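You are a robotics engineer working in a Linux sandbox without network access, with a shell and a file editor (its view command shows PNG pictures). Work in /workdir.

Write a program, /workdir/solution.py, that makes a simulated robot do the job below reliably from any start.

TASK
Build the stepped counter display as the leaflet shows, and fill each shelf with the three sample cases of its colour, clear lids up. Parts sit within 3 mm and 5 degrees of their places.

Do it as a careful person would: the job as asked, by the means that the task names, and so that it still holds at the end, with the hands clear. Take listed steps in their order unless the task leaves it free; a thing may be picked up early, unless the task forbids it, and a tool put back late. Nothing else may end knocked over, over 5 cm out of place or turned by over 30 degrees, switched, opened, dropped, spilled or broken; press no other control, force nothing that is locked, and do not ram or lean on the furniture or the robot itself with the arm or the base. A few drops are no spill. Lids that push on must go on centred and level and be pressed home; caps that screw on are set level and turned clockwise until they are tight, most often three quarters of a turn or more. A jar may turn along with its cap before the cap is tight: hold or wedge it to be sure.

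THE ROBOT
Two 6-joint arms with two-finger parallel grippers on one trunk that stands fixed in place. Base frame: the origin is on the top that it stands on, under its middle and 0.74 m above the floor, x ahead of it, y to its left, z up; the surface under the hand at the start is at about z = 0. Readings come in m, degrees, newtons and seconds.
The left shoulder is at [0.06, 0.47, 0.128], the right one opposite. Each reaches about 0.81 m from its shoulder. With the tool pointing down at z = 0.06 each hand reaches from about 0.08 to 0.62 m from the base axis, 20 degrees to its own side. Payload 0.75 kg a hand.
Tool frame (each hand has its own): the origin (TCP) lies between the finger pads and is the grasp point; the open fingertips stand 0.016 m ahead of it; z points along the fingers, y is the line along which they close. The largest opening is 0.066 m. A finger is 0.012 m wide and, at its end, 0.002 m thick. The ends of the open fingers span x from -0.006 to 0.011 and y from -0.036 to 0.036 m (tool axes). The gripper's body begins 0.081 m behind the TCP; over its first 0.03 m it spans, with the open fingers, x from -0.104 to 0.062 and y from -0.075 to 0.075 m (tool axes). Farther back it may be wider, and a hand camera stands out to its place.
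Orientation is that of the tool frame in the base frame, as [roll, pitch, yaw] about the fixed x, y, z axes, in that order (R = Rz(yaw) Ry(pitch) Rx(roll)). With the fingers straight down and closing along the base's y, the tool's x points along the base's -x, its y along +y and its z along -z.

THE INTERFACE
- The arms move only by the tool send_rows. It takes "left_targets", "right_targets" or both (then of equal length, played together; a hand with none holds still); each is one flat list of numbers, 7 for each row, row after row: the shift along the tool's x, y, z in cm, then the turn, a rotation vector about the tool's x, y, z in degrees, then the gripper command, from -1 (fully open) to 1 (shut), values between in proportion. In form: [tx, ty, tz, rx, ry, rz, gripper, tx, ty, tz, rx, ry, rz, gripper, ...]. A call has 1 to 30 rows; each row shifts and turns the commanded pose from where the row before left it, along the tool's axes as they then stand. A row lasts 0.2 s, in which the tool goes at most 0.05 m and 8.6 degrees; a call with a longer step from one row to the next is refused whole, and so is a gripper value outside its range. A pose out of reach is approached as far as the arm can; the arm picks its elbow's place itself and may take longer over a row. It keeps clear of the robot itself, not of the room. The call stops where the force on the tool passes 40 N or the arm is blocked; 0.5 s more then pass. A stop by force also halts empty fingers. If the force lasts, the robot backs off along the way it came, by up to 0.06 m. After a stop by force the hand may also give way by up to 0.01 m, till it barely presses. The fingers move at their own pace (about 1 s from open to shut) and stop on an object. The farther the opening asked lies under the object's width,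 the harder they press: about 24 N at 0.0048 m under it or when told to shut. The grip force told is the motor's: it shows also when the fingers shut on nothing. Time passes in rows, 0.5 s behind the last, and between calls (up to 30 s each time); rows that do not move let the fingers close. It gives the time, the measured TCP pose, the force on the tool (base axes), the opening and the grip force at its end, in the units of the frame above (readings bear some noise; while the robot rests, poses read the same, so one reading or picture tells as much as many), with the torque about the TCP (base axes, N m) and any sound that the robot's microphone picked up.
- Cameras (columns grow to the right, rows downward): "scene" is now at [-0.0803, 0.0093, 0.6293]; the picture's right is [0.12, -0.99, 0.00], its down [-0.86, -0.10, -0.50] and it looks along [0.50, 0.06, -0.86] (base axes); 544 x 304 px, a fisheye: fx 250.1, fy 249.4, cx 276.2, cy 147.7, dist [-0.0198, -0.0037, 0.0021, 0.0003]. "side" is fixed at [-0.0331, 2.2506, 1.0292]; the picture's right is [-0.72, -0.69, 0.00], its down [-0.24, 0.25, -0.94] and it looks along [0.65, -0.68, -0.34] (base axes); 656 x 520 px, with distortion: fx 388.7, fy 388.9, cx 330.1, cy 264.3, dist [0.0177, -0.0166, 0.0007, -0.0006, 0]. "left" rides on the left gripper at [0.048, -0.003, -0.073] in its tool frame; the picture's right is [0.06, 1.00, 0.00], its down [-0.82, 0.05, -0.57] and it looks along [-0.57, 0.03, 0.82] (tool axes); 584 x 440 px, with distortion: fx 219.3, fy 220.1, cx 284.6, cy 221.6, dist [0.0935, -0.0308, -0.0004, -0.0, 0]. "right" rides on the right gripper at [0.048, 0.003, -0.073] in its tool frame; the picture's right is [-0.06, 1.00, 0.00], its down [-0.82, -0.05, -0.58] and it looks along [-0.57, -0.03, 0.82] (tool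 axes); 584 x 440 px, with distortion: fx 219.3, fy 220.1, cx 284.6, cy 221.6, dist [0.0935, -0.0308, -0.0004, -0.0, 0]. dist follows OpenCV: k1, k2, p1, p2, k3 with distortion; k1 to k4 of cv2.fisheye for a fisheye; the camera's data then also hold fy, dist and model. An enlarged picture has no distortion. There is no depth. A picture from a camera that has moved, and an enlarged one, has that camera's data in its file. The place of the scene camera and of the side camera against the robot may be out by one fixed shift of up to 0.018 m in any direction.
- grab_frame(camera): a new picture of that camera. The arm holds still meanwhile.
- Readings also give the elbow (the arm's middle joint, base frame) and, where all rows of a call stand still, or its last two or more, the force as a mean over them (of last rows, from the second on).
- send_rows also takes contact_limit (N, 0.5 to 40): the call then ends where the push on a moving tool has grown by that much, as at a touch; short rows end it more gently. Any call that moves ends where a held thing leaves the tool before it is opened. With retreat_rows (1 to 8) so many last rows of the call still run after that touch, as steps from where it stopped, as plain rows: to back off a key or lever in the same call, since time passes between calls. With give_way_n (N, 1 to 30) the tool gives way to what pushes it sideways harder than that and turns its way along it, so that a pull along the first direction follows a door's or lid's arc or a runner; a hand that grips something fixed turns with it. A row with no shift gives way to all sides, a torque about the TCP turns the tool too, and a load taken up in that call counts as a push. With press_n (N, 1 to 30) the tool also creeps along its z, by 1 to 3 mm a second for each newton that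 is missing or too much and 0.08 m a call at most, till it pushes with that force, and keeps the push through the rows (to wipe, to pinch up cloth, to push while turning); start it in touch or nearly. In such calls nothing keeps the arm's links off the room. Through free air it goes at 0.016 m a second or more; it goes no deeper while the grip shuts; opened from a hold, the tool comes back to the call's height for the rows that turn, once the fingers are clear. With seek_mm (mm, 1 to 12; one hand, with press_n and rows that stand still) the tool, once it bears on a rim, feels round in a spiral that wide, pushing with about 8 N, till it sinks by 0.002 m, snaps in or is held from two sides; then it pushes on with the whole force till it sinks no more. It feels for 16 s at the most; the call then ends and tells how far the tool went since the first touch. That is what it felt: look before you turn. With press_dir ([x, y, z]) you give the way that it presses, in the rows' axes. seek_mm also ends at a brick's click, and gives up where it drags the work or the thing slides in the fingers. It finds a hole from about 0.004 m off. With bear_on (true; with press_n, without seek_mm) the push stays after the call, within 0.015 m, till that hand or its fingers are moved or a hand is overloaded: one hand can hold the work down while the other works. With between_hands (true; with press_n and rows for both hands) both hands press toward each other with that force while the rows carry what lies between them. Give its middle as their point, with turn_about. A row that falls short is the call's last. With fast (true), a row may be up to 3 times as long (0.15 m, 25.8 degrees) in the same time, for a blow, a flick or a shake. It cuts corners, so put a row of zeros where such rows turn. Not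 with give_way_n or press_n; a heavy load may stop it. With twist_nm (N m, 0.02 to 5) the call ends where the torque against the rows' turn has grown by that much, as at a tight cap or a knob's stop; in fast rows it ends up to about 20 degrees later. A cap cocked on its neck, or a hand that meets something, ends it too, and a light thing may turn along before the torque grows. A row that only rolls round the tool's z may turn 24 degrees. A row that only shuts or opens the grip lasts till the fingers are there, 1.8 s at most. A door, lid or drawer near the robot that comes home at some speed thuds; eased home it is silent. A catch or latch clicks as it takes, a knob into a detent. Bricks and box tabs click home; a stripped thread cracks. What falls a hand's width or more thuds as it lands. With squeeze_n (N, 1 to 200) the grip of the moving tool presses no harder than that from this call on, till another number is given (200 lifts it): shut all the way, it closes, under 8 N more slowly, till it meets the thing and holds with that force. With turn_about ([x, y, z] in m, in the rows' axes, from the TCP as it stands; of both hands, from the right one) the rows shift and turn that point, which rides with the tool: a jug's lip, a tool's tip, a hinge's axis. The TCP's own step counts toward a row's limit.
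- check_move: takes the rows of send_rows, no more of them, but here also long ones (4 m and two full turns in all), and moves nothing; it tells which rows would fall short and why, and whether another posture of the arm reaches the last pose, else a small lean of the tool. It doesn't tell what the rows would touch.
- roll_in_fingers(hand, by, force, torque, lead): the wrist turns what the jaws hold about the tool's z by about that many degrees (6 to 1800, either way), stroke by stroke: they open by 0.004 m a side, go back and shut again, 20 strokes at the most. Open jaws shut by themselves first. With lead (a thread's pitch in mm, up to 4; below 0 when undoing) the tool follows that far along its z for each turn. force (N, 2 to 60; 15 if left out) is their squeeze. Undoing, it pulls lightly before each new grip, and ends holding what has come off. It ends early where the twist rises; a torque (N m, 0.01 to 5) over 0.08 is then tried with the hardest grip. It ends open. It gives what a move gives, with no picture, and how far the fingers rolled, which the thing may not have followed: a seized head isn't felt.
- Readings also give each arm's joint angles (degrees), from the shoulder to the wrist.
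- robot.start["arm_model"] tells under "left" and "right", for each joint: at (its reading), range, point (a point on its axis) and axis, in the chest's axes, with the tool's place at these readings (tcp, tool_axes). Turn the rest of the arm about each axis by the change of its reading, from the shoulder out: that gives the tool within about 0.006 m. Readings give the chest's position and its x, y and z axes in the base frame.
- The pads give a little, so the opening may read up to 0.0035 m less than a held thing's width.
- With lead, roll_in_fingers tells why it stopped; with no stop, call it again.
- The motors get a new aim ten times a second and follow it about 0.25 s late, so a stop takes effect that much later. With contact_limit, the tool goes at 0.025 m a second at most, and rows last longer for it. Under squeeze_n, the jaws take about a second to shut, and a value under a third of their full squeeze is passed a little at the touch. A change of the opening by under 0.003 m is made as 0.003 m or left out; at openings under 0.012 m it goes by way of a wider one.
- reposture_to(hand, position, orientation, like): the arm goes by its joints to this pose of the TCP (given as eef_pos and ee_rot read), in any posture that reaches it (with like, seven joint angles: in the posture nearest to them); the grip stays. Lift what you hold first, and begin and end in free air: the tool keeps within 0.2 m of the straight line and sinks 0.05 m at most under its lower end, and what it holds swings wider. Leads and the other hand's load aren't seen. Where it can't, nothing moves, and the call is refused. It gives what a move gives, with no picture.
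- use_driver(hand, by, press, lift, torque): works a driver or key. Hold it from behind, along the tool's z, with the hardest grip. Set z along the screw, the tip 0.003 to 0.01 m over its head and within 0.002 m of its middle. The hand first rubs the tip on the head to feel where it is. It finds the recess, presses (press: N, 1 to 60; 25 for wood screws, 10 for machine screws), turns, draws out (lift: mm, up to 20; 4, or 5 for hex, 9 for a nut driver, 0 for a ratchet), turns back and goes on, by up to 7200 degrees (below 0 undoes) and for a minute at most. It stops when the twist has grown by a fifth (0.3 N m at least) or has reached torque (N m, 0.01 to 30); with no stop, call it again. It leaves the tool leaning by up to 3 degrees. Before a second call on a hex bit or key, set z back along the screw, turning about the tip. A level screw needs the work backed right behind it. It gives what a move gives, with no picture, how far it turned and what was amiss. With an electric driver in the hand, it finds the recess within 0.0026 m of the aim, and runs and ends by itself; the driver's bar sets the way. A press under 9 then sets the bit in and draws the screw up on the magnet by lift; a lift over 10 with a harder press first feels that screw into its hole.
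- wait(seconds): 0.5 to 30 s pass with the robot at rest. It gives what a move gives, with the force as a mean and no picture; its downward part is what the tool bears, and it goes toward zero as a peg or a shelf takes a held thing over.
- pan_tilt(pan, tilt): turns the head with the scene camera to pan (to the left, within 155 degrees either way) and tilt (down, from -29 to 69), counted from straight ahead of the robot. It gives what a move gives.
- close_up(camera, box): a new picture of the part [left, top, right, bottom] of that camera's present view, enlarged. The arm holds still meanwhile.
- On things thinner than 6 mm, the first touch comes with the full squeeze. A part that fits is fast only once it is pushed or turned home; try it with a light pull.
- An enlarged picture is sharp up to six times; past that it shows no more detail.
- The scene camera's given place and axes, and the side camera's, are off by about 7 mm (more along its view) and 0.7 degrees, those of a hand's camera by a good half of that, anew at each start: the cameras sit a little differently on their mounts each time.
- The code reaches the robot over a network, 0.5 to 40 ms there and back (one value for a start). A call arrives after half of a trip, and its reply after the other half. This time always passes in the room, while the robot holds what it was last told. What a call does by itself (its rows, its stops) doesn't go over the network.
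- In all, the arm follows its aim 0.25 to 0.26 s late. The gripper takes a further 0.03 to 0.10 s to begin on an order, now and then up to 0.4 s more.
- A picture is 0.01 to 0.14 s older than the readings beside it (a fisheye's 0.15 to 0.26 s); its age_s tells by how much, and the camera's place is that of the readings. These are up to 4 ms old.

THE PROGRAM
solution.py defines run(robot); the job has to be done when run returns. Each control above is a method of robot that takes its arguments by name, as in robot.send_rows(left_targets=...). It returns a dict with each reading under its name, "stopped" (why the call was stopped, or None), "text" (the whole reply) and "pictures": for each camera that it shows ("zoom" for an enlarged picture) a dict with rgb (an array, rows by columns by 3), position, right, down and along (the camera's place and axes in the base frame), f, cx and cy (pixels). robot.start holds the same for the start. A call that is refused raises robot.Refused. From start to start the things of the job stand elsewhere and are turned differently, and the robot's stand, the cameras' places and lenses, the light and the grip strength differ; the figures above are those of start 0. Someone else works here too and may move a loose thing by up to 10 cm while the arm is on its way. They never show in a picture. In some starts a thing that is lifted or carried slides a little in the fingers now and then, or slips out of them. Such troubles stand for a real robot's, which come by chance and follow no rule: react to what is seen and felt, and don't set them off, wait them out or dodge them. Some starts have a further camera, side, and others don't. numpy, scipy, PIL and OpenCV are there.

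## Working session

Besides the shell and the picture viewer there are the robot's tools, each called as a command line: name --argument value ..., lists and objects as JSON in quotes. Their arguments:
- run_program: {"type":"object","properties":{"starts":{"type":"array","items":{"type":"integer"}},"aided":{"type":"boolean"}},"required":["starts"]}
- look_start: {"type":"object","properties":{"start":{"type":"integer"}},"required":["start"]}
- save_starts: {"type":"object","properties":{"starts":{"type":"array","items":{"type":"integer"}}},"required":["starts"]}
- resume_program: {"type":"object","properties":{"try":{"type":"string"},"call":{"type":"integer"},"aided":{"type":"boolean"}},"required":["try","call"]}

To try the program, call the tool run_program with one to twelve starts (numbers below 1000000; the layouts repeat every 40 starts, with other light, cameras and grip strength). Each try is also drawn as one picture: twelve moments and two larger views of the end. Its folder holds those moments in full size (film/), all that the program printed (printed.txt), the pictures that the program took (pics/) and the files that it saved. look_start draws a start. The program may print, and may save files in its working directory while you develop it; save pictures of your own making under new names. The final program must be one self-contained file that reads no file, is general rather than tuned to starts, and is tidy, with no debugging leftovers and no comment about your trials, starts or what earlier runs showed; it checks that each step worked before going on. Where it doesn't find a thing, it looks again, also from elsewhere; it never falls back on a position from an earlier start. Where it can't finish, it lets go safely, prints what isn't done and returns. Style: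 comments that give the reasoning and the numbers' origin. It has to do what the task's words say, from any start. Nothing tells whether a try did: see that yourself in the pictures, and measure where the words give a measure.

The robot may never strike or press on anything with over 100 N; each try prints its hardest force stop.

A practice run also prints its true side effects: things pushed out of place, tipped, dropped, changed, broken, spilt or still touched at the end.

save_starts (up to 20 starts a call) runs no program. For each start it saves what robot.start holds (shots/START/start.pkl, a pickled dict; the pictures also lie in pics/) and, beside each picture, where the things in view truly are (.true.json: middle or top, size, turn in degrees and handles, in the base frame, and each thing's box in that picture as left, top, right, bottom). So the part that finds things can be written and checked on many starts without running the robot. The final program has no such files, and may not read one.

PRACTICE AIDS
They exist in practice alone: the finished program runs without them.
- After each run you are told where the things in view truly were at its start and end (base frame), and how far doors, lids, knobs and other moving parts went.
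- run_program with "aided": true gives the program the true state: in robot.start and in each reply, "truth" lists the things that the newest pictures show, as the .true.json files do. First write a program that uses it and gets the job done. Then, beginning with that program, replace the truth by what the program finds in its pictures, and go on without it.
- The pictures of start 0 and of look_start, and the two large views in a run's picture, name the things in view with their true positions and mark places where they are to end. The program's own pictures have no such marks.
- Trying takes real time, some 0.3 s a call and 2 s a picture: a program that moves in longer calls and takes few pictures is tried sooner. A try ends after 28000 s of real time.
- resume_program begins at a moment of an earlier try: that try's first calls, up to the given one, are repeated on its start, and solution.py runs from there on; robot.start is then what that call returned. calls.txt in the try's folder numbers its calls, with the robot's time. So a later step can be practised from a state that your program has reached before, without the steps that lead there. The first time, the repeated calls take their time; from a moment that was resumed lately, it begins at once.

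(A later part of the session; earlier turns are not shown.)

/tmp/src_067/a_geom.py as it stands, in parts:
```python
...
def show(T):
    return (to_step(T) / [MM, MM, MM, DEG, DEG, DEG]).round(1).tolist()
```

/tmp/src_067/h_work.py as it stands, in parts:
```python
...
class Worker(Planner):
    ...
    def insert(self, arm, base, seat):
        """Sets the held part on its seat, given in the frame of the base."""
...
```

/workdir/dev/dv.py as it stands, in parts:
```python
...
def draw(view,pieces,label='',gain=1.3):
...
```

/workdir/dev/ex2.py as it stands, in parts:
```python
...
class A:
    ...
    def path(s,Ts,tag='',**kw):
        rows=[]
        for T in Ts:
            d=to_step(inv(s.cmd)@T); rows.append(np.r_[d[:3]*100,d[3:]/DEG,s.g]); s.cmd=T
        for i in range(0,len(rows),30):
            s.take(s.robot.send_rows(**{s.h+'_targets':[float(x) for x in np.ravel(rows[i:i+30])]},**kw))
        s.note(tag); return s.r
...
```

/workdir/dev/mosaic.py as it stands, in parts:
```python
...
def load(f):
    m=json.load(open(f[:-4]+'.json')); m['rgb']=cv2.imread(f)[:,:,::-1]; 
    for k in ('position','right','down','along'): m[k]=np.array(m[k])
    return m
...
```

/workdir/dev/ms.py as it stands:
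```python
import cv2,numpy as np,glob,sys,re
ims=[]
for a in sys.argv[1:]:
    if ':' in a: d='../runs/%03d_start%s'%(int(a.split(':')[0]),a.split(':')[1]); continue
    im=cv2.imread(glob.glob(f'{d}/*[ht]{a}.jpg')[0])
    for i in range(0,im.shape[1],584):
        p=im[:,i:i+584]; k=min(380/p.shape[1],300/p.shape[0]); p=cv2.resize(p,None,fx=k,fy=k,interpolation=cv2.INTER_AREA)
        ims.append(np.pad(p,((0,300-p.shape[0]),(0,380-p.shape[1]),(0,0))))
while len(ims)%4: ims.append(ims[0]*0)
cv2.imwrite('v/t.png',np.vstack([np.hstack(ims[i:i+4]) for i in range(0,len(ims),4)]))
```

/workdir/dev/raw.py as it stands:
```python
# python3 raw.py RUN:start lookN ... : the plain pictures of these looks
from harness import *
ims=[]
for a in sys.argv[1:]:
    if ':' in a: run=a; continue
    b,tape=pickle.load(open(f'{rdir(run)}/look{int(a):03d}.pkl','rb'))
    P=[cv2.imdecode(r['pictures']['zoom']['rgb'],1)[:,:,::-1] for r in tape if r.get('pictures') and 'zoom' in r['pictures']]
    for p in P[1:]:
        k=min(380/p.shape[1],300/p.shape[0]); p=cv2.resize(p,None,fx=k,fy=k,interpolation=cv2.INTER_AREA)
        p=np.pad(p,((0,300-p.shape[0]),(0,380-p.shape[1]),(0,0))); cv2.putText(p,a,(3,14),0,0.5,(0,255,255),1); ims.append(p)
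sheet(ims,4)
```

run_program --starts '[101,103,105,107]'

```text
start 101: the program ran to its end; ended at 2505 s after 1629 calls; force stops 0; side effects: none; picture: runs/067_start101/film.png
truly, at the start (base frame, m): display plinth middle [0.57, -0.081, 0.011], turned -21.0 degrees; stepped cheek middle [0.53, 0.137, 0.055], turned 90.0 degrees; stepped cheek middle [0.53, 0.185, 0.055], turned 90.0 degrees; display shelf middle [0.542, -0.376, 0.009], turned 85.0 degrees; sample case middle [0.513, 0.298, 0.013], turned -5.0 degrees; sample case middle [0.605, 0.235, 0.013], turned 83.0 degrees; sample case middle [0.366, 0.356, 0.009], turned 159.0 degrees; display shelf middle [0.468, -0.369, 0.009], turned 85.0 degrees; sample case middle [0.447, 0.239, 0.013], turned 108.0 degrees; sample case middle [0.366, 0.288, 0.009], turned 33.0 degrees; sample case middle [0.53, 0.235, 0.013], turned 98.0 degrees; display shelf middle [0.615, -0.383, 0.009], turned 85.0 degrees; sample case middle [0.455, 0.295, 0.013], turned 98.0 degrees; sample case middle [0.53, 0.355, 0.013], turned 88.0 degrees; sample case middle [0.605, 0.295, 0.013], turned 88.0 degrees; header sign middle [0.406, -0.363, 0.042], turned 85.0 degrees
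truly, at the end (base frame, m): display plinth middle [0.429, -0.044, 0.011], turned -138.0 degrees; stepped cheek middle [0.495, 0.015, 0.06], turned -138.0 degrees; stepped cheek middle [0.363, -0.101, 0.06], turned -138.0 degrees; display shelf middle [0.389, 0.002, 0.038], turned -138.0 degrees; sample case middle [0.39, 0.002, 0.046], turned 132.0 degrees; sample case middle [0.349, -0.034, 0.046], turned 42.0 degrees; sample case middle [0.429, 0.037, 0.046], turned -138.0 degrees; display shelf middle [0.423, -0.037, 0.06], turned 42.0 degrees; sample case middle [0.383, -0.073, 0.068], turned 132.0 degrees; sample case middle [0.464, -0.001, 0.068], turned -48.0 degrees; sample case middle [0.414, -0.028, 0.073], turned 132.0 degrees; display shelf middle [0.458, -0.076, 0.082], turned -138.0 degrees; sample case middle [0.456, 0.293, 0.013], turned 96.0 degrees; sample case middle [0.53, 0.355, 0.013], turned 88.0 degrees; sample case middle [0.605, 0.295, 0.013], turned 88.0 degrees; header sign middle [0.407, -0.363, 0.042], turned 85.0 degrees
Trying again: the left arm stopped: forced: the held thing left the tool
Trying again: the left arm stopped: forced: the held thing left the tool
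Trying again: the pink case had to be laid down anew
Trying again: the left arm stopped: forced: the held thing left the tool
Trying again: the pink case had to be laid down anew
Trying again: the left arm stopped: forced: the held thing left the tool
Trying again: the left arm stopped: forced: the held thing left the tool
Trying again: the teal case had to be laid down anew
Trying again: the left arm stopped: forced: the held thing left the tool
Trying again: the teal case is nowhere to be seen
Trying again: the teal case is nowhere to be seen
Trying again: the teal case is nowhere to be seen
Trying again: the teal case is nowhere to be seen
Trying again: the teal case is nowhere to be seen
Trying again: the case is not where it was
Trying again: the teal case is nowhere to be seen
Trying again: the teal case is nowhere to be seen
Trying again: the left arm stopped: a pose is out of reach
Giving up: the left arm stopped: a pose is out of reach
Not in place: teal case, yellow case, yellow case, yellow case, blue header

start 103: the program ran to its end; ended at 1277 s after 1010 calls; force stops 0; side effects: none; picture: runs/067_start103/film.png
truly, at the start (base frame, m): display plinth middle [0.519, -0.029, 0.011], turned -11.0 degrees; stepped cheek middle [0.53, 0.137, 0.055], turned 90.0 degrees; stepped cheek middle [0.53, 0.185, 0.055], turned 90.0 degrees; display shelf middle [0.575, -0.29, 0.009], turned 89.0 degrees; sample case middle [0.365, 0.325, 0.009], turned -170.0 degrees; sample case middle [0.572, 0.23, 0.013], turned -100.0 degrees; sample case middle [0.44, 0.352, 0.013], turned 13.0 degrees; display shelf middle [0.501, -0.289, 0.009], turned 89.0 degrees; sample case middle [0.605, 0.355, 0.013], turned 93.0 degrees; sample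 case middle [0.547, 0.289, 0.013], turned 141.0 degrees; sample case middle [0.514, 0.226, 0.013], turned -47.0 degrees; display shelf middle [0.649, -0.291, 0.009], turned 89.0 degrees; sample case middle [0.431, 0.23, 0.013], turned -174.0 degrees; sample case middle [0.53, 0.355, 0.013], turned 88.0 degrees; sample case middle [0.605, 0.295, 0.013], turned 88.0 degrees; header sign middle [0.439, -0.288, 0.042], turned 89.0 degrees
truly, at the end (base frame, m): display plinth middle [0.441, -0.029, 0.011], turned -150.0 degrees; stepped cheek middle [0.366, -0.074, 0.06], turned -150.0 degrees; stepped cheek middle [0.518, 0.015, 0.06], turned -150.0 degrees; display shelf middle [0.412, 0.022, 0.038], turned 30.0 degrees; sample case middle [0.366, -0.005, 0.046], turned -150.0 degrees; sample case middle [0.412, 0.022, 0.046], turned -150.0 degrees; sample case middle [0.459, 0.049, 0.046], turned -150.0 degrees; display shelf middle [0.438, -0.023, 0.06], turned 30.0 degrees; sample case middle [0.429, -0.015, 0.074], turned 122.0 degrees; sample case middle [0.392, -0.051, 0.068], turned -150.0 degrees; sample case middle [0.549, 0.071, 0.009], turned -58.0 degrees; display shelf middle [0.464, -0.067, 0.082], turned 30.0 degrees; sample case middle [0.433, 0.235, 0.013], turned -174.0 degrees; sample case middle [0.533, 0.359, 0.013], turned 88.0 degrees; sample case middle [0.608, 0.298, 0.013], turned 88.0 degrees; header sign middle [0.436, -0.295, 0.042], turned 91.0 degrees
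Trying again: the left arm stopped: forced: the held thing left the tool
Trying again: the left arm stopped: forced: the held thing left the tool
Trying again: the left arm stopped: forced: the held thing left the tool
Trying again: the left arm stopped: forced: the held thing left the tool
Trying again: the left arm stopped: forced: the held thing left the tool
Trying again: no hand can bring the teal case to its place
Trying again: no hand can bring the teal case to its place
Trying again: no hand can bring the teal case to its place
Trying again: no hand can bring the teal case to its place
Trying again: no hand can bring the teal case to its place
Trying again: no hand can bring the teal case to its place
Trying again: no hand can bring the teal case to its place
Trying again: no hand can bring the teal case to its place
Trying again: no hand can bring the teal case to its place
Giving up: no hand can bring the teal case to its place
Not in place: teal case, teal case, yellow case, yellow case, yellow case, blue header

start 105: the program ran to its end; ended at 1444 s after 904 calls; force stops 0; side effects: none; picture: runs/067_start105/film.png
truly, at the start (base frame, m): display plinth middle [0.581, -0.058, 0.011], turned -88.0 degrees; stepped cheek middle [0.53, 0.137, 0.055], turned 90.0 degrees; stepped cheek middle [0.53, 0.185, 0.055], turned 90.0 degrees; display shelf middle [0.569, -0.322, 0.009], turned 88.0 degrees; sample case middle [0.53, 0.295, 0.013], turned 83.0 degrees; sample case middle [0.61, 0.228, 0.013], turned -71.0 degrees; sample case middle [0.363, 0.326, 0.009], turned 148.0 degrees; display shelf middle [0.495, -0.319, 0.009], turned 88.0 degrees; sample case middle [0.605, 0.355, 0.013], turned 93.0 degrees; sample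 case middle [0.448, 0.376, 0.013], turned -58.0 degrees; sample case middle [0.53, 0.235, 0.013], turned 98.0 degrees; display shelf middle [0.643, -0.324, 0.009], turned 88.0 degrees; sample case middle [0.455, 0.295, 0.013], turned 98.0 degrees; sample case middle [0.53, 0.355, 0.013], turned 88.0 degrees; sample case middle [0.605, 0.295, 0.013], turned 88.0 degrees; header sign middle [0.433, -0.318, 0.042], turned 88.0 degrees
truly, at the end (base frame, m): display plinth middle [0.426, -0.045, 0.011], turned 40.0 degrees; stepped cheek middle [0.359, -0.102, 0.06], turned -140.0 degrees; stepped cheek middle [0.494, 0.011, 0.06], turned -140.0 degrees; display shelf middle [0.388, 0.0, 0.038], turned 40.0 degrees; sample case middle [0.43, 0.034, 0.046], turned 130.0 degrees; sample case middle [0.566, 0.02, 0.009], turned -103.0 degrees; sample case middle [0.347, -0.035, 0.046], turned -50.0 degrees; display shelf middle [0.421, -0.039, 0.06], turned -140.0 degrees; sample case middle [0.605, 0.355, 0.013], turned 93.0 degrees; sample case middle [0.448, 0.376, 0.013], turned -58.0 degrees; sample case middle [0.53, 0.235, 0.013], turned 98.0 degrees; display shelf middle [0.454, -0.079, 0.082], turned 40.0 degrees; sample case middle [0.455, 0.295, 0.013], turned 98.0 degrees; sample case middle [0.53, 0.355, 0.013], turned 88.0 degrees; sample case middle [0.605, 0.295, 0.013], turned 88.0 degrees; header sign middle [0.433, -0.318, 0.042], turned 88.0 degrees
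Trying again: the left arm stopped: forced: the held thing left the tool
Trying again: the pink case had to be laid down anew
Trying again: the pink case had to be laid down anew
Trying again: the left arm stopped: forced: the held thing left the tool
Trying again: the left arm stopped: forced: the held thing left the tool
Trying again: no hand can bring the pink case to its place
Trying again: no hand can bring the pink case to its place
Trying again: no hand can bring the pink case to its place
Trying again: no hand can bring the pink case to its place
Trying again: no hand can bring the pink case to its place
Trying again: no hand can bring the pink case to its place
Trying again: no hand can bring the pink case to its place
Trying again: no hand can bring the pink case to its place
Trying again: no hand can bring the pink case to its place
Giving up: no hand can bring the pink case to its place
Not in place: pink case, teal case, teal case, teal case, yellow case, yellow case, yellow case, blue header

start 107: the program ran to its end; ended at 996 s after 814 calls; force stops 12, the hardest at 45 N; side effects: show shelf pink is still touched; show case pink is still touched; picture: runs/067_start107/film.png
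truly, at the start (base frame, m): display plinth middle [0.568, -0.084, 0.011], turned -80.0 degrees; stepped cheek middle [0.53, 0.137, 0.055], turned 90.0 degrees; stepped cheek middle [0.53, 0.185, 0.055], turned 90.0 degrees; display shelf middle [0.546, -0.368, 0.009], turned 95.0 degrees; sample case middle [0.362, 0.261, 0.009], turned -111.0 degrees; sample case middle [0.605, 0.235, 0.013], turned 83.0 degrees; sample case middle [0.455, 0.355, 0.013], turned 83.0 degrees; display shelf middle [0.472, -0.375, 0.009], turned 95.0 degrees; sample case middle [0.605, 0.355, 0.013], turned 93.0 degrees; sample case middle [0.551, 0.298, 0.013], turned -110.0 degrees; sample case middle [0.447, 0.236, 0.013], turned 3.0 degrees; display shelf middle [0.62, -0.362, 0.009], turned 95.0 degrees; sample case middle [0.5, 0.24, 0.013], turned -84.0 degrees; sample case middle [0.53, 0.355, 0.013], turned 88.0 degrees; sample case middle [0.605, 0.295, 0.013], turned 88.0 degrees; header sign middle [0.411, -0.38, 0.042], turned 95.0 degrees
truly, at the end (base frame, m): display plinth middle [0.463, -0.044, 0.011], turned -140.0 degrees; stepped cheek middle [0.396, -0.101, 0.06], turned -140.0 degrees; stepped cheek middle [0.531, 0.013, 0.06], turned -140.0 degrees; display shelf middle [0.382, 0.307, 0.014], turned -109.0 degrees; sample case middle [0.364, 0.256, 0.04], turned -109.0 degrees; sample case middle [0.607, 0.234, 0.013], turned 83.0 degrees; sample case middle [0.364, 0.255, 0.022], turned 161.0 degrees; display shelf middle [0.459, -0.038, 0.06], turned 40.0 degrees; sample case middle [0.607, 0.354, 0.013], turned 93.0 degrees; sample case middle [0.553, 0.297, 0.013], turned -110.0 degrees; sample case middle [0.449, 0.235, 0.013], turned 3.0 degrees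; display shelf middle [0.492, -0.078, 0.082], turned 40.0 degrees; sample case middle [0.502, 0.239, 0.013], turned -84.0 degrees; sample case middle [0.532, 0.354, 0.013], turned 88.0 degrees; sample case middle [0.607, 0.294, 0.013], turned 88.0 degrees; header sign middle [0.411, -0.38, 0.042], turned 95.0 degrees
red one
Trying again: the left arm stopped: stopped in row 1 (left hand): the force on the tool passed its limit at 40 N (the readings are from after the stop); the commanded pose is now the measured one
Trying again: the left arm stopped: stopped in row 1 (left hand): the force on the tool passed its limit at 40 N (the readings are from after the stop); the commanded pose is now the measured one
Trying again: the left arm stopped: stopped in row 2 (left hand): the force on the tool passed its limit at 40 N (the readings are from after the stop); the commanded pose is now the measured one
Trying again: the left arm stopped: stopped in row 5 (left hand): the force on the tool passed its limit at 40 N (the readings are from after the stop); the commanded pose is now the measured one
Trying again: the left arm stopped: stopped in row 2 (left hand): the force on the tool passed its limit at 40 N (the readings are from after the stop); the commanded pose is now the measured one
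Trying again: the left arm stopped: stopped in row 2 (left hand): the force on the tool passed its limit at 40 N (the readings are from after the stop); the commanded pose is now the measured one
Trying again: the left arm stopped: stopped in row 2 (left hand): the force on the tool passed its limit at 40 N (the readings are from after the stop); the commanded pose is now the measured one
Trying again: the left arm stopped: stopped in row 2 (left hand): the force on the tool passed its limit at 41 N (the readings are from after the stop); the commanded pose is now the measured one
Giving up: the left arm stopped: stopped in row 2 (left hand): the force on the tool passed its limit at 41 N (the readings are from after the stop); the commanded pose is now the measured one
While letting go: the left arm stopped: stopped in row 2 (left hand): the force on the tool passed its limit at 44 N (the readings are from after the stop); the commanded pose is now the measured one
While letting go: the left arm stopped: stopped in row 2 (left hand): the force on the tool passed its limit at 45 N (the readings are from after the stop); the commanded pose is now the measured one
While letting go: the left arm stopped: stopped in row 2 (left hand): the force on the tool passed its limit at 44 N (the readings are from after the stop); the commanded pose is now the measured one
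Not in place: pink case, pink case, pink case, teal case, teal case, teal case, yellow case, yellow case, yellow case, blue header
```

```bash
cd /workdir/dev; grep -n -A75 "SLIP case" ../runs/067_start107/log.txt | grep -v -E "refind|steer" | cut -c1-190 | head -70
```

```text
378:SLIP case 23 25
379-TROUBLE the left arm stopped: forced: the held thing left the tool
380-STATE 10 call 465
394-  pkl sight 481
395-  pkl sight 482
396-sighted [0.0, 0.0, 0.0, 0.0, 0.0, 0.0] [378.7, -38.6, 40.9, 0.3, 0.1, 40.3]
397-   ov 43 after call 483
398-look right plinth q0.81 all0.76 [[224, 224]]  by [-0.1, 0.4, -0.1, 0.1, -0.2, -0.3] 
399-  guesses [(29, 0.52, 5), (29, 0.51, 1), (29, 0.51, 1), (29, 0.51, 1), (28, 0.51, 1), (28, 0.52, 8), (23, 0.48, 13), (22, 0.48, 13), (20, 0.45, 6), (14, 0.4, 21), (13, 0.28, 57), (7, 0.0
400-  pkl match 487
401-fallen case 0.52 [12.8, 3.6, -2.7, 0.3, 6.6, -178.9] [386.1, -27.6, 38.2, -1.8, 5.6, -138.6]
402-display [('sh', 0.87), ('sh', 0.93), ('ch', 0.63), ('ch', 0.72), ('sh', 0.95), ('ca', 0.46)]
403-FILL case pink [0.0, 54.0, 4.0] right 0.31 [386.1, -27.6, 38.0, -1.8, 5.8, -138.9] [0.0, 4.1, 26.1, 110.4, 110.4, -29.6]
404-   ov 44 after call 490
405-look right case q0.53 all0.77 [[317, 317], [177, 177], [80, 80]]  by [-0.7, -0.1, 0.6, 0.1, 0.1, 0.1] 
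406-  lid 0.99
407-PLACED case pink [-10.   -3.9   6.3] 1.6
408-   ov 45 after call 495
409-look right case q0.63 all0.76 [[252, 252], [123, 123], [139, 140]]  by [0.5, 0.1, -0.0, -0.2, -0.2, 0.0] 
410-  lid 0.97
416-   ov 46 after call 503
417-look right case q0.61 all0.74 [[231, 231], [117, 117], [133, 133]]  by [0.2, -0.3, -0.1, -0.1, -0.2, 0.0] 
418-  lid 0.97
425-at case [-0.8, -0.1, -2.0, 0.6, 0.3, -0.5]
426-opening 33.599999999999994
427-lifted 33.599999999999994 [387.7, -29.6, 78.1, 0.9, 1.1, -139.6]
428-   ov 47 after call 516
429-look right shelf q0.90 all0.77 [[252, 252], [99, 99], [131, 131]] held0.59 by [0.3, -0.1, 0.5, -0.2, 0.1, 0.0] [0.3, -0.1, -0.1, -0.8, 0.0, 0.4]
430-  seen [-1.9, 1.0, 46.0, 0.3, -1.1, 0.1]
435-   ov 48 after call 525
436-look right shelf q0.92 all0.73 [[213, 213], [128, 128], [121, 121]] held0.62 by [0.2, -0.4, -0.1, -0.1, -0.4, -0.0] [0.3, -0.1, -0.2, -0.8, 0.0, 0.4]
437-  seen [2.7, -0.4, 12.0, -0.6, -0.6, 0.2]
442-  lower [0.6, -0.2, 8.1] [0.4, -0.2, 7.6] [0.4, -0.2, 7.6] [-0.1, -0.4, 7.5] [-0.9, -0.4, 7.4] [-0.5, -0.2, 6.1]
443-   ov 49 after call 539
444-look right shelf q0.90 all0.70 [[215, 215], [81, 81], [120, 120]] held0.52 by [-0.0, 0.3, -0.2, -0.0, -0.2, -0.0] [0.2, -0.1, -0.1, -0.7, -0.0, 0.4]
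445-  seen [-0.1, -0.3, 5.9, -0.0, 0.5, 0.2]
450-   ov 50 after call 548
451-look right shelf q0.90 all0.73 [[219, 219], [134, 136], [126, 126]] held0.61 by [-0.3, -0.2, 0.2, 0.0, 0.2, 0.0] [0.3, -0.0, -0.2, -0.7, 0.0, 0.4]
452-  seen [-0.9, 1.2, 16.7, 0.5, 0.5, -0.2]
```

```bash
cd /workdir/src; cat e_arm.py
```

```text
from b_chain import *
from d_shapes import *


# ------------------------------------------------------------------ an arm

OPEN = 66  # mm


class Trouble(Exception):
    """A step did not go as planned; the caller looks again and tries anew."""


class Lost(Trouble):
    def __init__(self, thing):
        super().__init__(f'the {thing.name} is not where it was')
        self.thing = thing


class BadHold(Trouble):
    """The held part has to be set down and taken anew."""


class Figure:
    """The solids of an arm, for telling what it hides and what it would touch."""

    def __init__(self, chain, parent=None):
        self.chain = chain
        self.hand = Body('hand', hand_shape(), parent=parent)
        self.fingers = [Body('finger', finger_shape(side), parent=self.hand) for side in (-1, 1)]
        self.links = [Body('upper arm', upper_arm_shape()), Body('forearm', forearm_shape())]
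        self.gripper = [self.hand] + self.fingers
        self.bodies = self.gripper + self.links

    def follow(self, opening):
        """Sets fingers and links to go with the hand's pose."""
        for finger, side in zip(self.fingers, (-1, 1)):
            finger.local = pose((0, side * opening / 2 * MM, 0))
        for link, T in zip(self.links, self.chain.links(self.chain.joints(self.hand.T))):
            link.local = T


class Bias:
    """By how much a hand's true pose is off from its reading: a shift and a turn about the TCP, in base axes.

    A few fixed causes explain it to about 1 mm and 0.3 degrees, and each look with the hand's camera tells of
    them: where the shoulder is as the scene camera has it, where the hand's camera is, and the joints' zeros.
    """
    SHOULDER = np.diag([10, 10, 5]) * MM
    SCATTER = spread(1.5, 0.4)

    def __init__(self, chain):
        self.chain, self.looks = chain, []
        self.causes, self.normal = np.zeros(14), np.eye(14)
        self.rest = 0  # what the last look found beyond these causes; it holds only near there

    def slopes(self, read):
        """The bias that each cause gives when it is of the usual size."""
        upper, fore, wrist, _ = self.chain.links(self.chain.joints(read))
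        shifts = [*self.SHOULDER, *(2 * MM * read[:3, :3].T)]
        turns = [((1, 0, 0), upper, 0.5), ((0, 1, 0), upper, 0.5), (UP, upper, 1.5), (upper[:3, 1], upper, 0.8),
                 (fore[:3, 1], fore, 0.8), (fore[:3, 2], wrist, 3), (wrist[:3, 1], wrist, 1.8), (wrist[:3, 2], wrist, 3)]
        return np.transpose([np.r_[shift, 0, 0, 0] for shift in shifts] + [
            np.r_[np.cross(axis, (read - link)[:3, 3]), axis] * degrees * DEG for axis, link, degrees in turns])

    def true(self, read):
        bias = from_step(self.slopes(read) @ self.causes + self.rest)
        return pose(read[:3, 3] + bias[:3, 3], bias[:3, :3] @ read[:3, :3])

    def read(self, true):
        read = true
        for _ in range(3):
            read = read @ inv(self.true(read)) @ true
        return read

    def learn(self, read, true):
        """Takes in a look. One that does not agree with the others gets little weight."""
        bias = to_step(pose((true - read)[:3, 3], true[:3, :3] @ read[:3, :3].T))
        self.looks.append(np.c_[self.slopes(read), bias] / self.SCATTER[:, None])
        looks, trust = np.array(self.looks), np.ones(len(self.looks))
        for _ in range(4):
            sums = np.einsum('n,nij,nik->jk', trust, looks, looks)
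            self.normal = np.eye(14) + sums[:-1, :-1]
            self.causes = np.linalg.solve(self.normal, sums[:-1, -1])
            trust = 1 / (1 + (norm(looks @ np.r_[self.causes, -1]) / 3) ** 4)
        self.rest = bias - self.slopes(read) @ self.causes

    def doubt(self, read):
        """The spread of the hand's pose, in its own axes, before it has looked from there."""
        slopes = np.kron(np.eye(2), read[:3, :3].T) @ self.slopes(read)
        return np.linalg.cholesky(slopes @ np.linalg.solve(self.normal, slopes.T) + np.diag(spread(3, 1) ** 2))


class Arm:
    """Moves a hand to true poses.

    Three poses differ: the command, the reading (which trails the command, as the joints are soft) and
    the true pose (which is off from the reading by a bias that the hand's camera measures).
    """

    def __init__(self, robot, name):
        self.robot, self.name = robot, name
        self.side = 1 if name == 'left' else -1
        self.motors, self.chain = Chain(self.side), Chain(self.side)  # for commands and readings; for true poses
        self.bias = Bias(self.motors)
        self.reading = Body('reading')
        self.figure, self.ghost = Figure(self.chain, self.reading), Figure(self.chain)
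        self.hand = self.figure.hand
        self.parking = pose((0.33, 0.5 if name == 'left' else -0.42, 0.27), DOWN)  # beside the work, short of the wall
        self.parked = Figure(self.chain, Body('parking', local=self.parking))
        self.parked.follow(OPEN)
        self.pads = Body('pads', local=pose(TIP), parent=self.hand)  # a held thing rides on these
        self.held = self.width = self.origin = None  # a held thing, its width, where it was taken and off what
        self.asked = OPEN
        self.note(robot.start)
        self.command = self.reading.T
        self.lens = robot.start['pictures'][name]
        self.lens_pose = inv(self.reading.T) @ camera_pose(self.lens)
        self.mount = Body('camera mount', local=pose(self.lens_pose[:3, 3]), parent=self.hand)
        self.white = None

    def note(self, reply):
        turn = Rotation.from_euler('xyz', reply[self.name + '_ee_rot'], degrees=True).as_matrix()
        self.reading.local = pose(reply[self.name + '_eef_pos'], turn)
        self.hand.put(self.bias.true(self.reading.T), self.reading)
        self.opening = reply[self.name + '_gripper_width'] / MM
        self.figure.follow(self.opening)

    @property
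    def at_work(self):
        return gap(self.hand.T, self.parking)[0] > 40

    def remember_bias(self):
        self.bias.learn(self.reading.T, self.hand.T)
        self.chain.shoulder = self.motors.shoulder + Bias.SHOULDER @ self.bias.causes[:3]

    def joints_for(self, T):
        """What the joints read when the hand is truly at T."""
        return self.motors.joints(self.bias.read(T))

    def slack(self, T):
        return self.motors.slack(self.motors.joints(T @ inv(self.bias.true(T)) @ T))

    def lag(self, q, way=0):
        """By how much the joints stand past their aim: gravity pulls them on, friction holds them back on their way."""
        elbow_out = norm((self.motors.links(q)[1][:3, 3] - self.motors.shoulder)[:2])
        sag = np.array([0, 0.62 + 3.1 * elbow_out, 0.4, 0, 0.2, 0])
        friction = np.array([0.15, 0.45 + 1.6 * elbow_out, 0.4, 0.2, 0.2, 0.1])
        return sag - friction * np.tanh(np.asarray(way) / 0.3)

    def follow(self, poses, lead=0, step_mm=25):
        """Takes the hand through these true poses without feedback. lead: degrees to add against a load."""
        q, stops = self.motors.joints(self.reading.T), []
        for T in poses:
            onward = self.joints_for(T)
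            if np.abs(onward - q).max() > 0.1:
                stops += [stop - self.lag(stop, onward - q) + lead for stop in (q, onward)]
            q = onward
        self.swing(stops or [q - self.lag(q)], step_mm)

    def rise(self, by):
        """Lifts the hand by so many mm, at first straight up."""
        T = self.hand.T
        self.follow([shifted(T, UP * 0.4 * by * MM), self.chain.raised(T, T[2, 3] + by * MM)], step_mm=7)

    def descend(self, T):
        """From well above T, first comes over it and then goes straight down."""
        if self.hand.T[2, 3] - T[2, 3] > 0.015:
            self.follow([self.chain.raised(T, self.hand.T[2, 3] - 0.003), T], step_mm=10)

    def relax(self):
        """Takes away any push, so that the hand does not spring aside when it lets go."""
        self.follow([])

    def reposture(self, T):
        """Moves by the joints, after which the command is known exactly. If that is refused, the reading stands in."""
        angles = Rotation.from_matrix(T[:3, :3]).as_euler('xyz', degrees=True)
        self.command = self.reading.T
        with suppress(self.robot.Refused):
            self.note(self.robot.reposture_to(hand=self.name, position=T[:3, 3].tolist(), orientation=angles.tolist()))
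            self.command = T

    def play(self, poses, step_mm=45, step_degrees=8):
        """Commands these poses, one a row; a longer step than given is split."""
        grip = float(np.clip(1 - 2 * self.asked / OPEN, -1, 1))
        rows, places = [], []
        for T in poses:
            way, start = to_step(inv(self.command) @ T), self.command
            count = int(max(np.divide(gap(start, T), (step_mm, step_degrees)))) + 1
            for k in range(count):
                onward = start @ from_step(way * (k + 1) / count)
                step, self.command = to_step(inv(self.command) @ onward), onward
                rows.append([*(step[:3] * 100), *(step[3:] / DEG), grip])
                places.append(onward[:3, 3])
        for first in range(0, len(rows), 30):
            reply = self.robot.send_rows(**{self.name + '_targets': np.ravel(rows[first:first + 30]).tolist()})
            self.note(reply)
            # A row that falls short ends the call, too.
            why = reply['stopped'] or ('out of reach' in reply['text'] and 'a pose is out of reach')
            if why:
                if self.held and 'left the tool' in why:
                    # The arm follows its aim 0.25 s late, so the part fell about a row and a half back along the way.
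                    row = norm(places - self.reading.T[:3, 3]).argmin()
                    self.held.put(shifted(self.held.T, 0.75 * (places[max(row - 2, 0)] - places[row])), self.pads)
                self.reposture(self.reading.T)
                raise Trouble(f'the {self.name} arm stopped: {why}')

    def line(self, T, step_mm=10):
        """Moves the command straight to T."""
        self.play([T], step_mm, 4)

    def push(self, by, step_mm=10):
        """Shifts the command by so many mm."""
        self.line(shifted(self.command, np.array(by) * MM), step_mm)

    def swing(self, stops, step_mm=25):
        """Moves the command by the joints through these postures."""
        poses, q = [], self.motors.joints(self.command)
        for stop in np.clip(stops, *Chain.RANGE):
            poses += [self.motors.tool(between) for between in self.motors.between(q, stop, step_mm, 6)]
            q = stop
        self.play(poses)

    def grip(self, opening):
        self.asked = opening
        self.play([self.command])

    def feels(self, width):
        """Whether the shut fingers hold something that wide; their pads give by a millimetre or more."""
        return max(width - 4.5, width / 3) < self.opening < width + 2.5

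    def correct(self, body, goal, near_degrees):
        """One correction of the command toward the goal for a body that rides on the hand.

        Turns shake the joints, so there is none while the angle is good enough.
        """
        at = body.T[:3, 3]
        by = 0.75 * (goal[:3, 3] - at)
        askew = gap(body.T, goal)[1] > near_degrees
        turn = Rotation.from_matrix(goal[:3, :3] @ body.T[:3, :3].T) ** (0.85 * askew)
        lever = self.hand.T[:3, 3] - at
        self.line(pose(self.command[:3, 3] + by + turn.apply(lever) - lever, turn.as_matrix() @ self.command[:3, :3]))

    def steer(self, goal, near_mm=1.0, near_degrees=1.0, tries=8, body=None, upright=0.5):
        """Corrects till the hand, or a body on it, is at the goal, and tells whether it got there.

        A miss in height counts less (upright), as the shoulder's friction is the greatest.
        """
        body = body or self.hand
        for _ in range(tries):
            log('  steer', show(inv(goal) @ body.T))
            if norm((goal[:3, 3] - body.T[:3, 3]) * (1, 1, upright)) < near_mm * MM and gap(body.T, goal)[1] < near_degrees:
                return True
            self.correct(body, goal, near_degrees)
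        return False

    def room(self, T, opening, obstacles, enough, load=None):
        """The clearance (mm) of the arm with its hand at T. load: a held shape and its pose in the hand."""
        self.ghost.hand.local = T
        self.ghost.follow(opening)
        carried = [Body('load', *load, parent=self.ghost.hand)] if load else []
        return clearance(self.ghost.bodies + carried, obstacles, enough * MM) / MM
```

```bash
cd /workdir/dev; sed -n 452,640p ../runs/067_start107/log.txt | grep -v -E "refind|steer" | cut -c1-150 | grep -v "^look" | grep -v "  ov" | head -60; python3 raw.py 67:107 46 49 51 55 67 68
```

```text
  seen [-0.9, 1.2, 16.7, 0.5, 0.5, -0.2]
  lower [2.0, -0.7, 11.3] [1.2, -0.1, 10.1] [1.5, -0.1, 7.5] [1.0, 0.1, 5.9] [0.5, 0.1, 3.6] [-0.3, 0.1, 2.3] [-0.8, 0.2, -0.6]
  seen [-0.6, 0.3, -0.5, -1.5, -0.2, -0.2]
  lid 0.96
PLACED case pink [-1.4  0.7 -0.4] 0.6
STATE 11 call 574
FILL case pink [0.0, 54.0, 4.0] left 0.8 [353.8, 250.0, 0.0, -0.0, 0.0, 69.3] [-0.0, -1.7, 24.9, 122.0, 122.0, -10.7]
  lid 0.97
  lid 0.94
at case [-0.0, 0.2, -0.7, -0.3, -0.2, 0.1]
opening 33.599999999999994
lifted 33.599999999999994 [359.5, 253.4, 35.6, -0.3, -0.3, 68.8]
  seen [-1.5, 0.9, 48.2, 0.1, 0.3, -0.5]
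  seen [0.1, 0.7, 17.9, -0.2, -0.1, -0.1]
TROUBLE the left arm stopped: stopped in row 1 (left hand): the force on the tool passed its limit at 42 N (the readings are from after the stop); the
STATE 12 call 633
sighted [0.0, 0.0, 0.0, 0.0, 0.0, 0.0] [378.7, -38.6, 40.9, 0.3, 0.1, 40.3]
display [('sh', 0.87), ('sh', 0.95), ('ch', 0.63), ('ch', 0.7), ('sh', 0.95), ('ca', 0.5)]
  seen [-1.3, 3.2, 59.9, 5.2, -0.9, -0.3]
  seen [-0.4, -1.3, 18.1, -0.1, 0.0, -0.1]
TROUBLE the left arm stopped: stopped in row 1 (left hand): the force on the tool passed its limit at 40 N (the readings are from after the stop); the
STATE 13 call 682
sighted [0.0, 0.0, 0.0, 0.0, 0.0, 0.0] [378.7, -38.6, 40.9, 0.3, 0.1, 40.3]
display [('sh', 0.87), ('sh', 0.95), ('ch', 0.63), ('ch', 0.71), ('sh', 0.95), ('ca', 0.49)]
  seen [-1.3, 0.9, 52.1, 4.0, -0.8, -0.4]
  seen [0.0, -1.3, 18.3, -0.1, 0.1, 0.1]
TROUBLE the left arm stopped: stopped in row 1 (left hand): the force on the tool passed its limit at 40 N (the readings are from after the stop); the
STATE 14 call 734
  seen [-0.9, 4.3, 42.8, 3.8, -0.6, 1.2]
TROUBLE the left arm stopped: stopped in row 2 (left hand): the force on the tool passed its limit at 40 N (the readings are from after the stop); the
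STATE 15 call 743
  seen [6.1, 0.1, 36.0, -5.0, -1.6, -1.4]
TROUBLE the left arm stopped: stopped in row 5 (left hand): the force on the tool passed its limit at 40 N (the readings are from after the stop); the
STATE 16 call 751
  seen [1.4, 2.4, 41.3, -3.6, 0.4, -0.4]
TROUBLE the left arm stopped: stopped in row 2 (left hand): the force on the tool passed its limit at 40 N (the readings are from after the stop); the
STATE 17 call 760
  seen [0.2, 1.0, 41.2, -4.7, 0.6, 0.4]
TROUBLE the left arm stopped: stopped in row 2 (left hand): the force on the tool passed its limit at 40 N (the readings are from after the stop); the
STATE 18 call 769
  seen [3.1, 0.2, 42.3, -4.3, 0.6, -1.3]
TROUBLE the left arm stopped: stopped in row 2 (left hand): the force on the tool passed its limit at 40 N (the readings are from after the stop); the
STATE 19 call 778
  seen [3.8, 0.2, 40.2, -4.7, 0.8, -1.3]
TROUBLE the left arm stopped: stopped in row 2 (left hand): the force on the tool passed its limit at 41 N (the readings are from after the stop); the
  seen [2.3, 0.2, 41.5, -2.6, 0.8, -0.6]
  seen [1.6, 1.8, 42.6, -1.7, 0.8, -0.6]
  seen [2.1, 0.3, 40.6, -1.0, 1.0, -1.0]
```

View /workdir/dev/v/t.png

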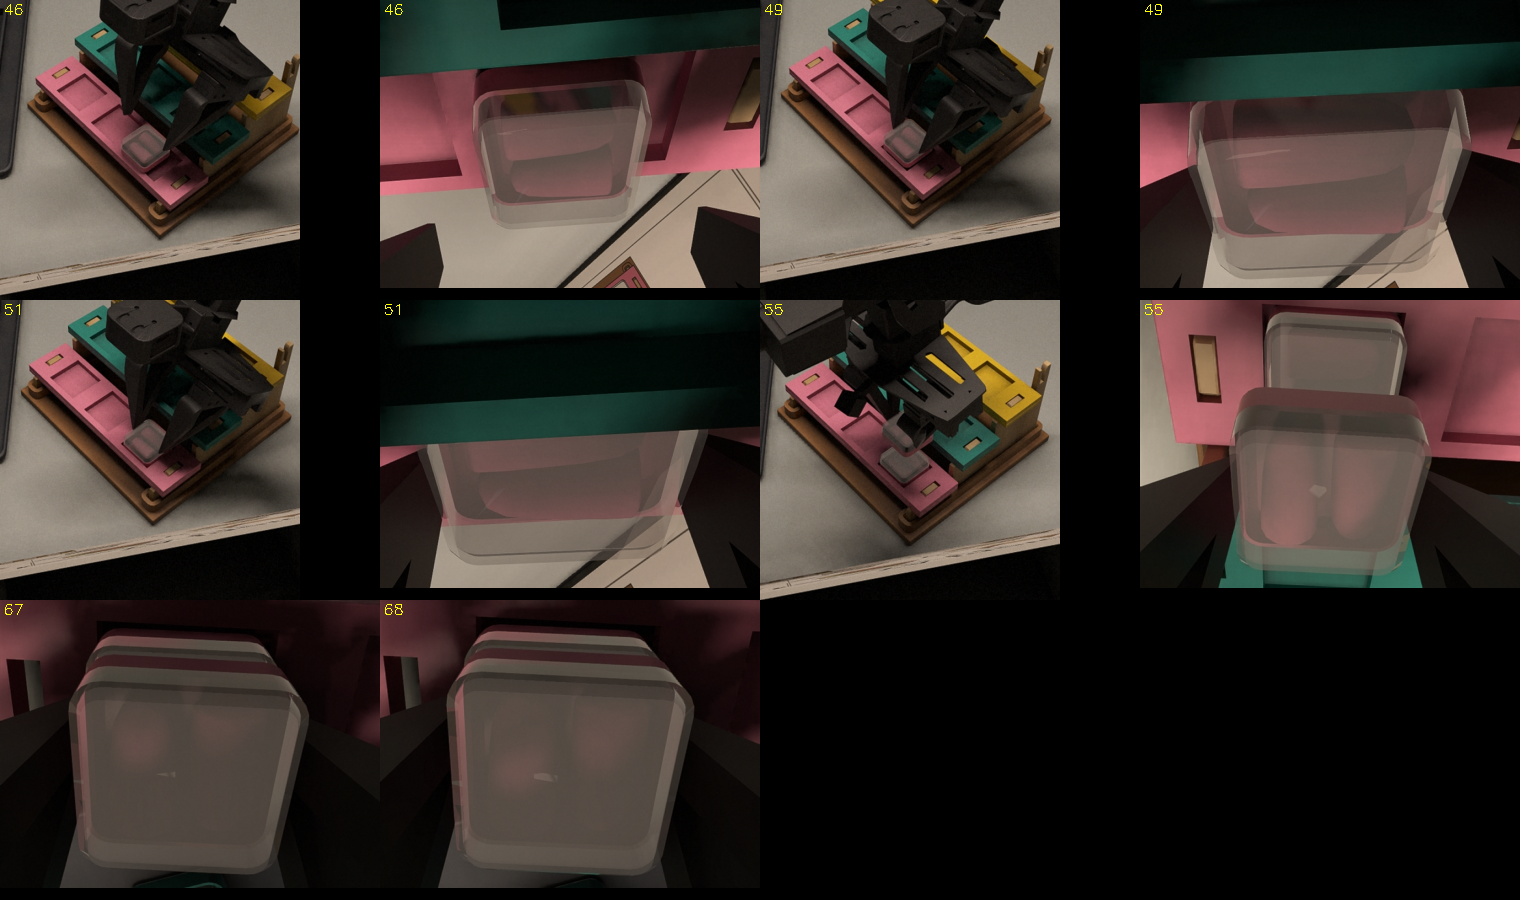

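```bash
cd /workdir/dev; for s in 101 103 105; do echo == $s; awk '/SLIP/{buf=""} {buf=buf"\n"$0} END{print buf}' ../runs/067_start$s/log.txt | grep -E "pkl match|fallen|FILL|rescue|sighted|PLACED|STATE|TROUBLE" | cut -c1-140 | head -16; done
```

```text
== 101
TROUBLE the left arm stopped: forced: the held thing left the tool
STATE 24 call 1096
sighted [2390.6, -1250.8, -53.3, -0.6, -0.0, 0.0] [3049.0, 594.7, -6.0, 0.0, 0.0, 41.1]
TROUBLE the teal case is nowhere to be seen
STATE 25 call 1143
sighted [2380.2, -1241.9, -53.4, -0.6, -0.0, 0.0] [3035.4, 594.6, -6.0, 0.0, 0.0, 41.1]
TROUBLE the teal case is nowhere to be seen
STATE 26 call 1192
sighted [2390.7, -1250.2, -53.3, -0.6, -0.0, 0.0] [3048.7, 595.2, -6.0, 0.0, 0.0, 41.1]
TROUBLE the teal case is nowhere to be seen
STATE 27 call 1239
sighted [2380.2, -1241.9, -53.4, -0.6, -0.0, 0.0] [3035.4, 594.6, -6.0, 0.0, 0.0, 41.1]
TROUBLE the teal case is nowhere to be seen
STATE 28 call 1287
sighted [2380.2, -1241.9, -53.4, -0.6, -0.0, 0.0] [3035.4, 594.6, -6.0, 0.0, 0.0, 41.1]
TROUBLE the teal case is nowhere to be seen
== 103
TROUBLE the left arm stopped: forced: the held thing left the tool
STATE 18 call 871
sighted [-44.7, -42.3, -8.7, 0.7, 7.4, 0.0] [536.2, 76.4, -6.0, 0.0, 0.0, 92.8]
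  pkl match 890
fallen case 0.66 [-2.1, 10.0, 23.5, 173.5, 46.8, 0.3] [526.2, 73.8, 17.5, 85.9, 158.1, 0.6]
  pkl match 895
fallen case 0.0 [235.4, -521.7, -36.6, -0.0, 0.0, -0.1] [1001.7, 380.1, 8.0, 5.5, -6.2, 92.5]
  pkl match 900
fallen case 0.0 [236.7, -522.2, 0.0, -0.0, 0.0, -0.1] [1046.3, 338.2, -6.0, -0.0, 0.0, 92.7]
FILL case teal [0.0, -54.0, 4.0] left 0 [1046.3, 338.2, -6.0, -0.0, 0.0, 92.7] False
rescue 0 998 528
TROUBLE no hand can bring the teal case to its place
STATE 19 call 902
sighted [204.3, -2037.3, -0.0, 0.0, -0.0, -0.0] [3071.6, 638.6, -6.0, 0.0, 0.0, 92.7]
FILL case teal [0.0, -54.0, 4.0] left 0 [525.9, 73.3, 0.0, 0.0, 0.0, 34.0] False
rescue 0 1011 528
== 105
TROUBLE the left arm stopped: forced: the held thing left the tool
STATE 15 call 727
sighted [101.5, -17.6, -10.2, -0.1, -1.7, 0.0] [583.7, 42.2, -6.0, 0.0, 0.0, -28.0]
  pkl match 746
fallen case 0.75 [-12.2, -10.0, 23.9, 109.2, 142.3, -0.5] [568.2, 39.1, 17.9, 140.4, 111.8, -0.7]
FILL case pink [0.0, 0.0, 4.0] left 0 [569.0, 39.2, 17.7, 140.5, 111.7, -0.6] False
rescue 0 916 96
TROUBLE no hand can bring the pink case to its place
STATE 16 call 748
sighted [6.9, 13.6, 23.6, -179.9, -0.0, 1.0] [583.8, 42.6, -6.0, 0.0, 0.0, 77.0]
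  pkl match 765
fallen case 0.76 [-6.9, 14.5, 23.9, 127.1, -126.8, -0.7] [568.2, 39.2, 17.9, 178.2, -20.1, -0.1]
FILL case pink [0.0, 0.0, 4.0] left 0 [569.0, 39.3, 17.7, 178.2, -20.3, -0.1] False
rescue 0 915 96
TROUBLE no hand can bring the pink case to its place
STATE 17 call 767
```

```bash
cd /workdir/dev; cat res.py; grep -E "pkl match|fallen|FILL case teal|rescue|sighted|PLACED case teal|TROUBLE" ../runs/067_start103/log.txt | cut -c1-140 | sed -n 10,26p; python3 ms.py 67:105 746 67:103 890 $(grep -E "pkl match" ../runs/067_start103/log.txt | awk '{print $3}' | sed -n 4,6p); python3 -c "
import cv2,glob,numpy as np
a=cv2.imread('v/t.png'); f=sorted(glob.glob('../runs/067_start101/sight*.pkl'),key=lambda f:int(f.split('sight')[1][:-4]))
import pickle,sys; sys.path.insert(0,'.')
from harness import *
f=[x for x in f if int(x.split('sight')[1][:-4])>1096][0]; s,p,v=pickle.load(open(f,'rb')); print(f,show(p.T))
b=draw(v,[]); b=cv2.resize(b,None,fx=300/b.shape[0],fy=300/b.shape[0]); a[-300:,-b.shape[1]:]=b; cv2.imwrite('v/t.png',a)"
```

```text
# python3 res.py RUN:start n : plan a rescue offline from match<n>
from harness import *
import time,f_scene,g_plan,re
from i_build import *
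f_scene.log=lambda *a:0; g_plan.log=print
for a in sys.argv[1:]:
    if ':' in a: d=rdir(a); continue
    s,part,view=pickle.load(open(f'{d}/sight{a}.pkl','rb')); renew(s); part.shape=s.shapes[part.name]; G=s.sight_fallen(part,view)
    m=min((int(re.findall(r'(\d+)\.pkl',f)[0]) for f in glob.glob(f'{d}/match*.pkl')),key=lambda m:(m<int(a),m))
    s,part,*_,views=pickle.load(open(f"{d}/match{m}.pkl","rb")); renew(s); part.shape=s.shapes[part.name]; s.match_fallen(part,G[0],G[:8],views)
    part.put(part.T,s.plinth); s.things.append(part)
    _,_,base,seat=s.places()[0]
    print(d[-11:],a,show(part.T),'direct',[round(s.choose(arm,part,base.T@seat)[0],2) for arm in s.arms])
    t=time.time(); p=s.best_rescue(part)
    print('  ',p and (p[0].name,show(p[1]),p[2:4],show(p[4]),p[5]),'%.0fs'%(time.time()-t),flush=True)
sighted [31.1, 45.2, -38.0, -1.1, -0.1, 0.0] [401.7, 95.4, 4.0, 0.0, 0.0, 30.2]
  pkl match 722
fallen case 0.65 [-3.2, 2.4, 1.3, 6.0, -18.3, 80.8] [397.8, 95.9, 5.3, 11.4, -17.4, 110.7]
FILL case teal [0.0, 54.0, 4.0] left 0.87 [583.3, 360.4, 4.0, 0.0, 0.0, 3.3] [-0.0, -0.2, 25.4, 119.3, 119.3, -15.7]
TROUBLE the left arm stopped: forced: the held thing left the tool
sighted [2640.5, -766.6, -43.9, -0.9, -0.3, 0.0] [3029.9, 626.6, -6.0, 0.0, 0.0, 30.3]
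FILL case teal [0.0, 54.0, 4.0] left 0.39 [526.2, 295.3, 4.0, 0.0, 0.0, 50.6] [-1.7, 0.0, 24.9, -179.3, 0.0, 15.7]
PLACED case teal [-0.4  0.3  0.4] 0.4
FILL case teal [0.0, -54.0, 4.0] left 0.85 [493.4, 232.3, 4.0, -0.0, 0.0, 42.6] [1.2, -0.0, 25.8, -177.3, 0.0, 31.3]
TROUBLE the left arm stopped: forced: the held thing left the tool
sighted [-44.7, -42.3, -8.7, 0.7, 7.4, 0.0] [536.2, 76.4, -6.0, 0.0, 0.0, 92.8]
  pkl match 890
fallen case 0.66 [-2.1, 10.0, 23.5, 173.5, 46.8, 0.3] [526.2, 73.8, 17.5, 85.9, 158.1, 0.6]
  pkl match 895
fallen case 0.0 [235.4, -521.7, -36.6, -0.0, 0.0, -0.1] [1001.7, 380.1, 8.0, 5.5, -6.2, 92.5]
  pkl match 900
fallen case 0.0 [236.7, -522.2, 0.0, -0.0, 0.0, -0.1] [1046.3, 338.2, -6.0, -0.0, 0.0, 92.7]
../runs/067_start101/sight1109.pkl [426.3, -36.7, 63.0, 0.6, 0.3, 41.1]
```

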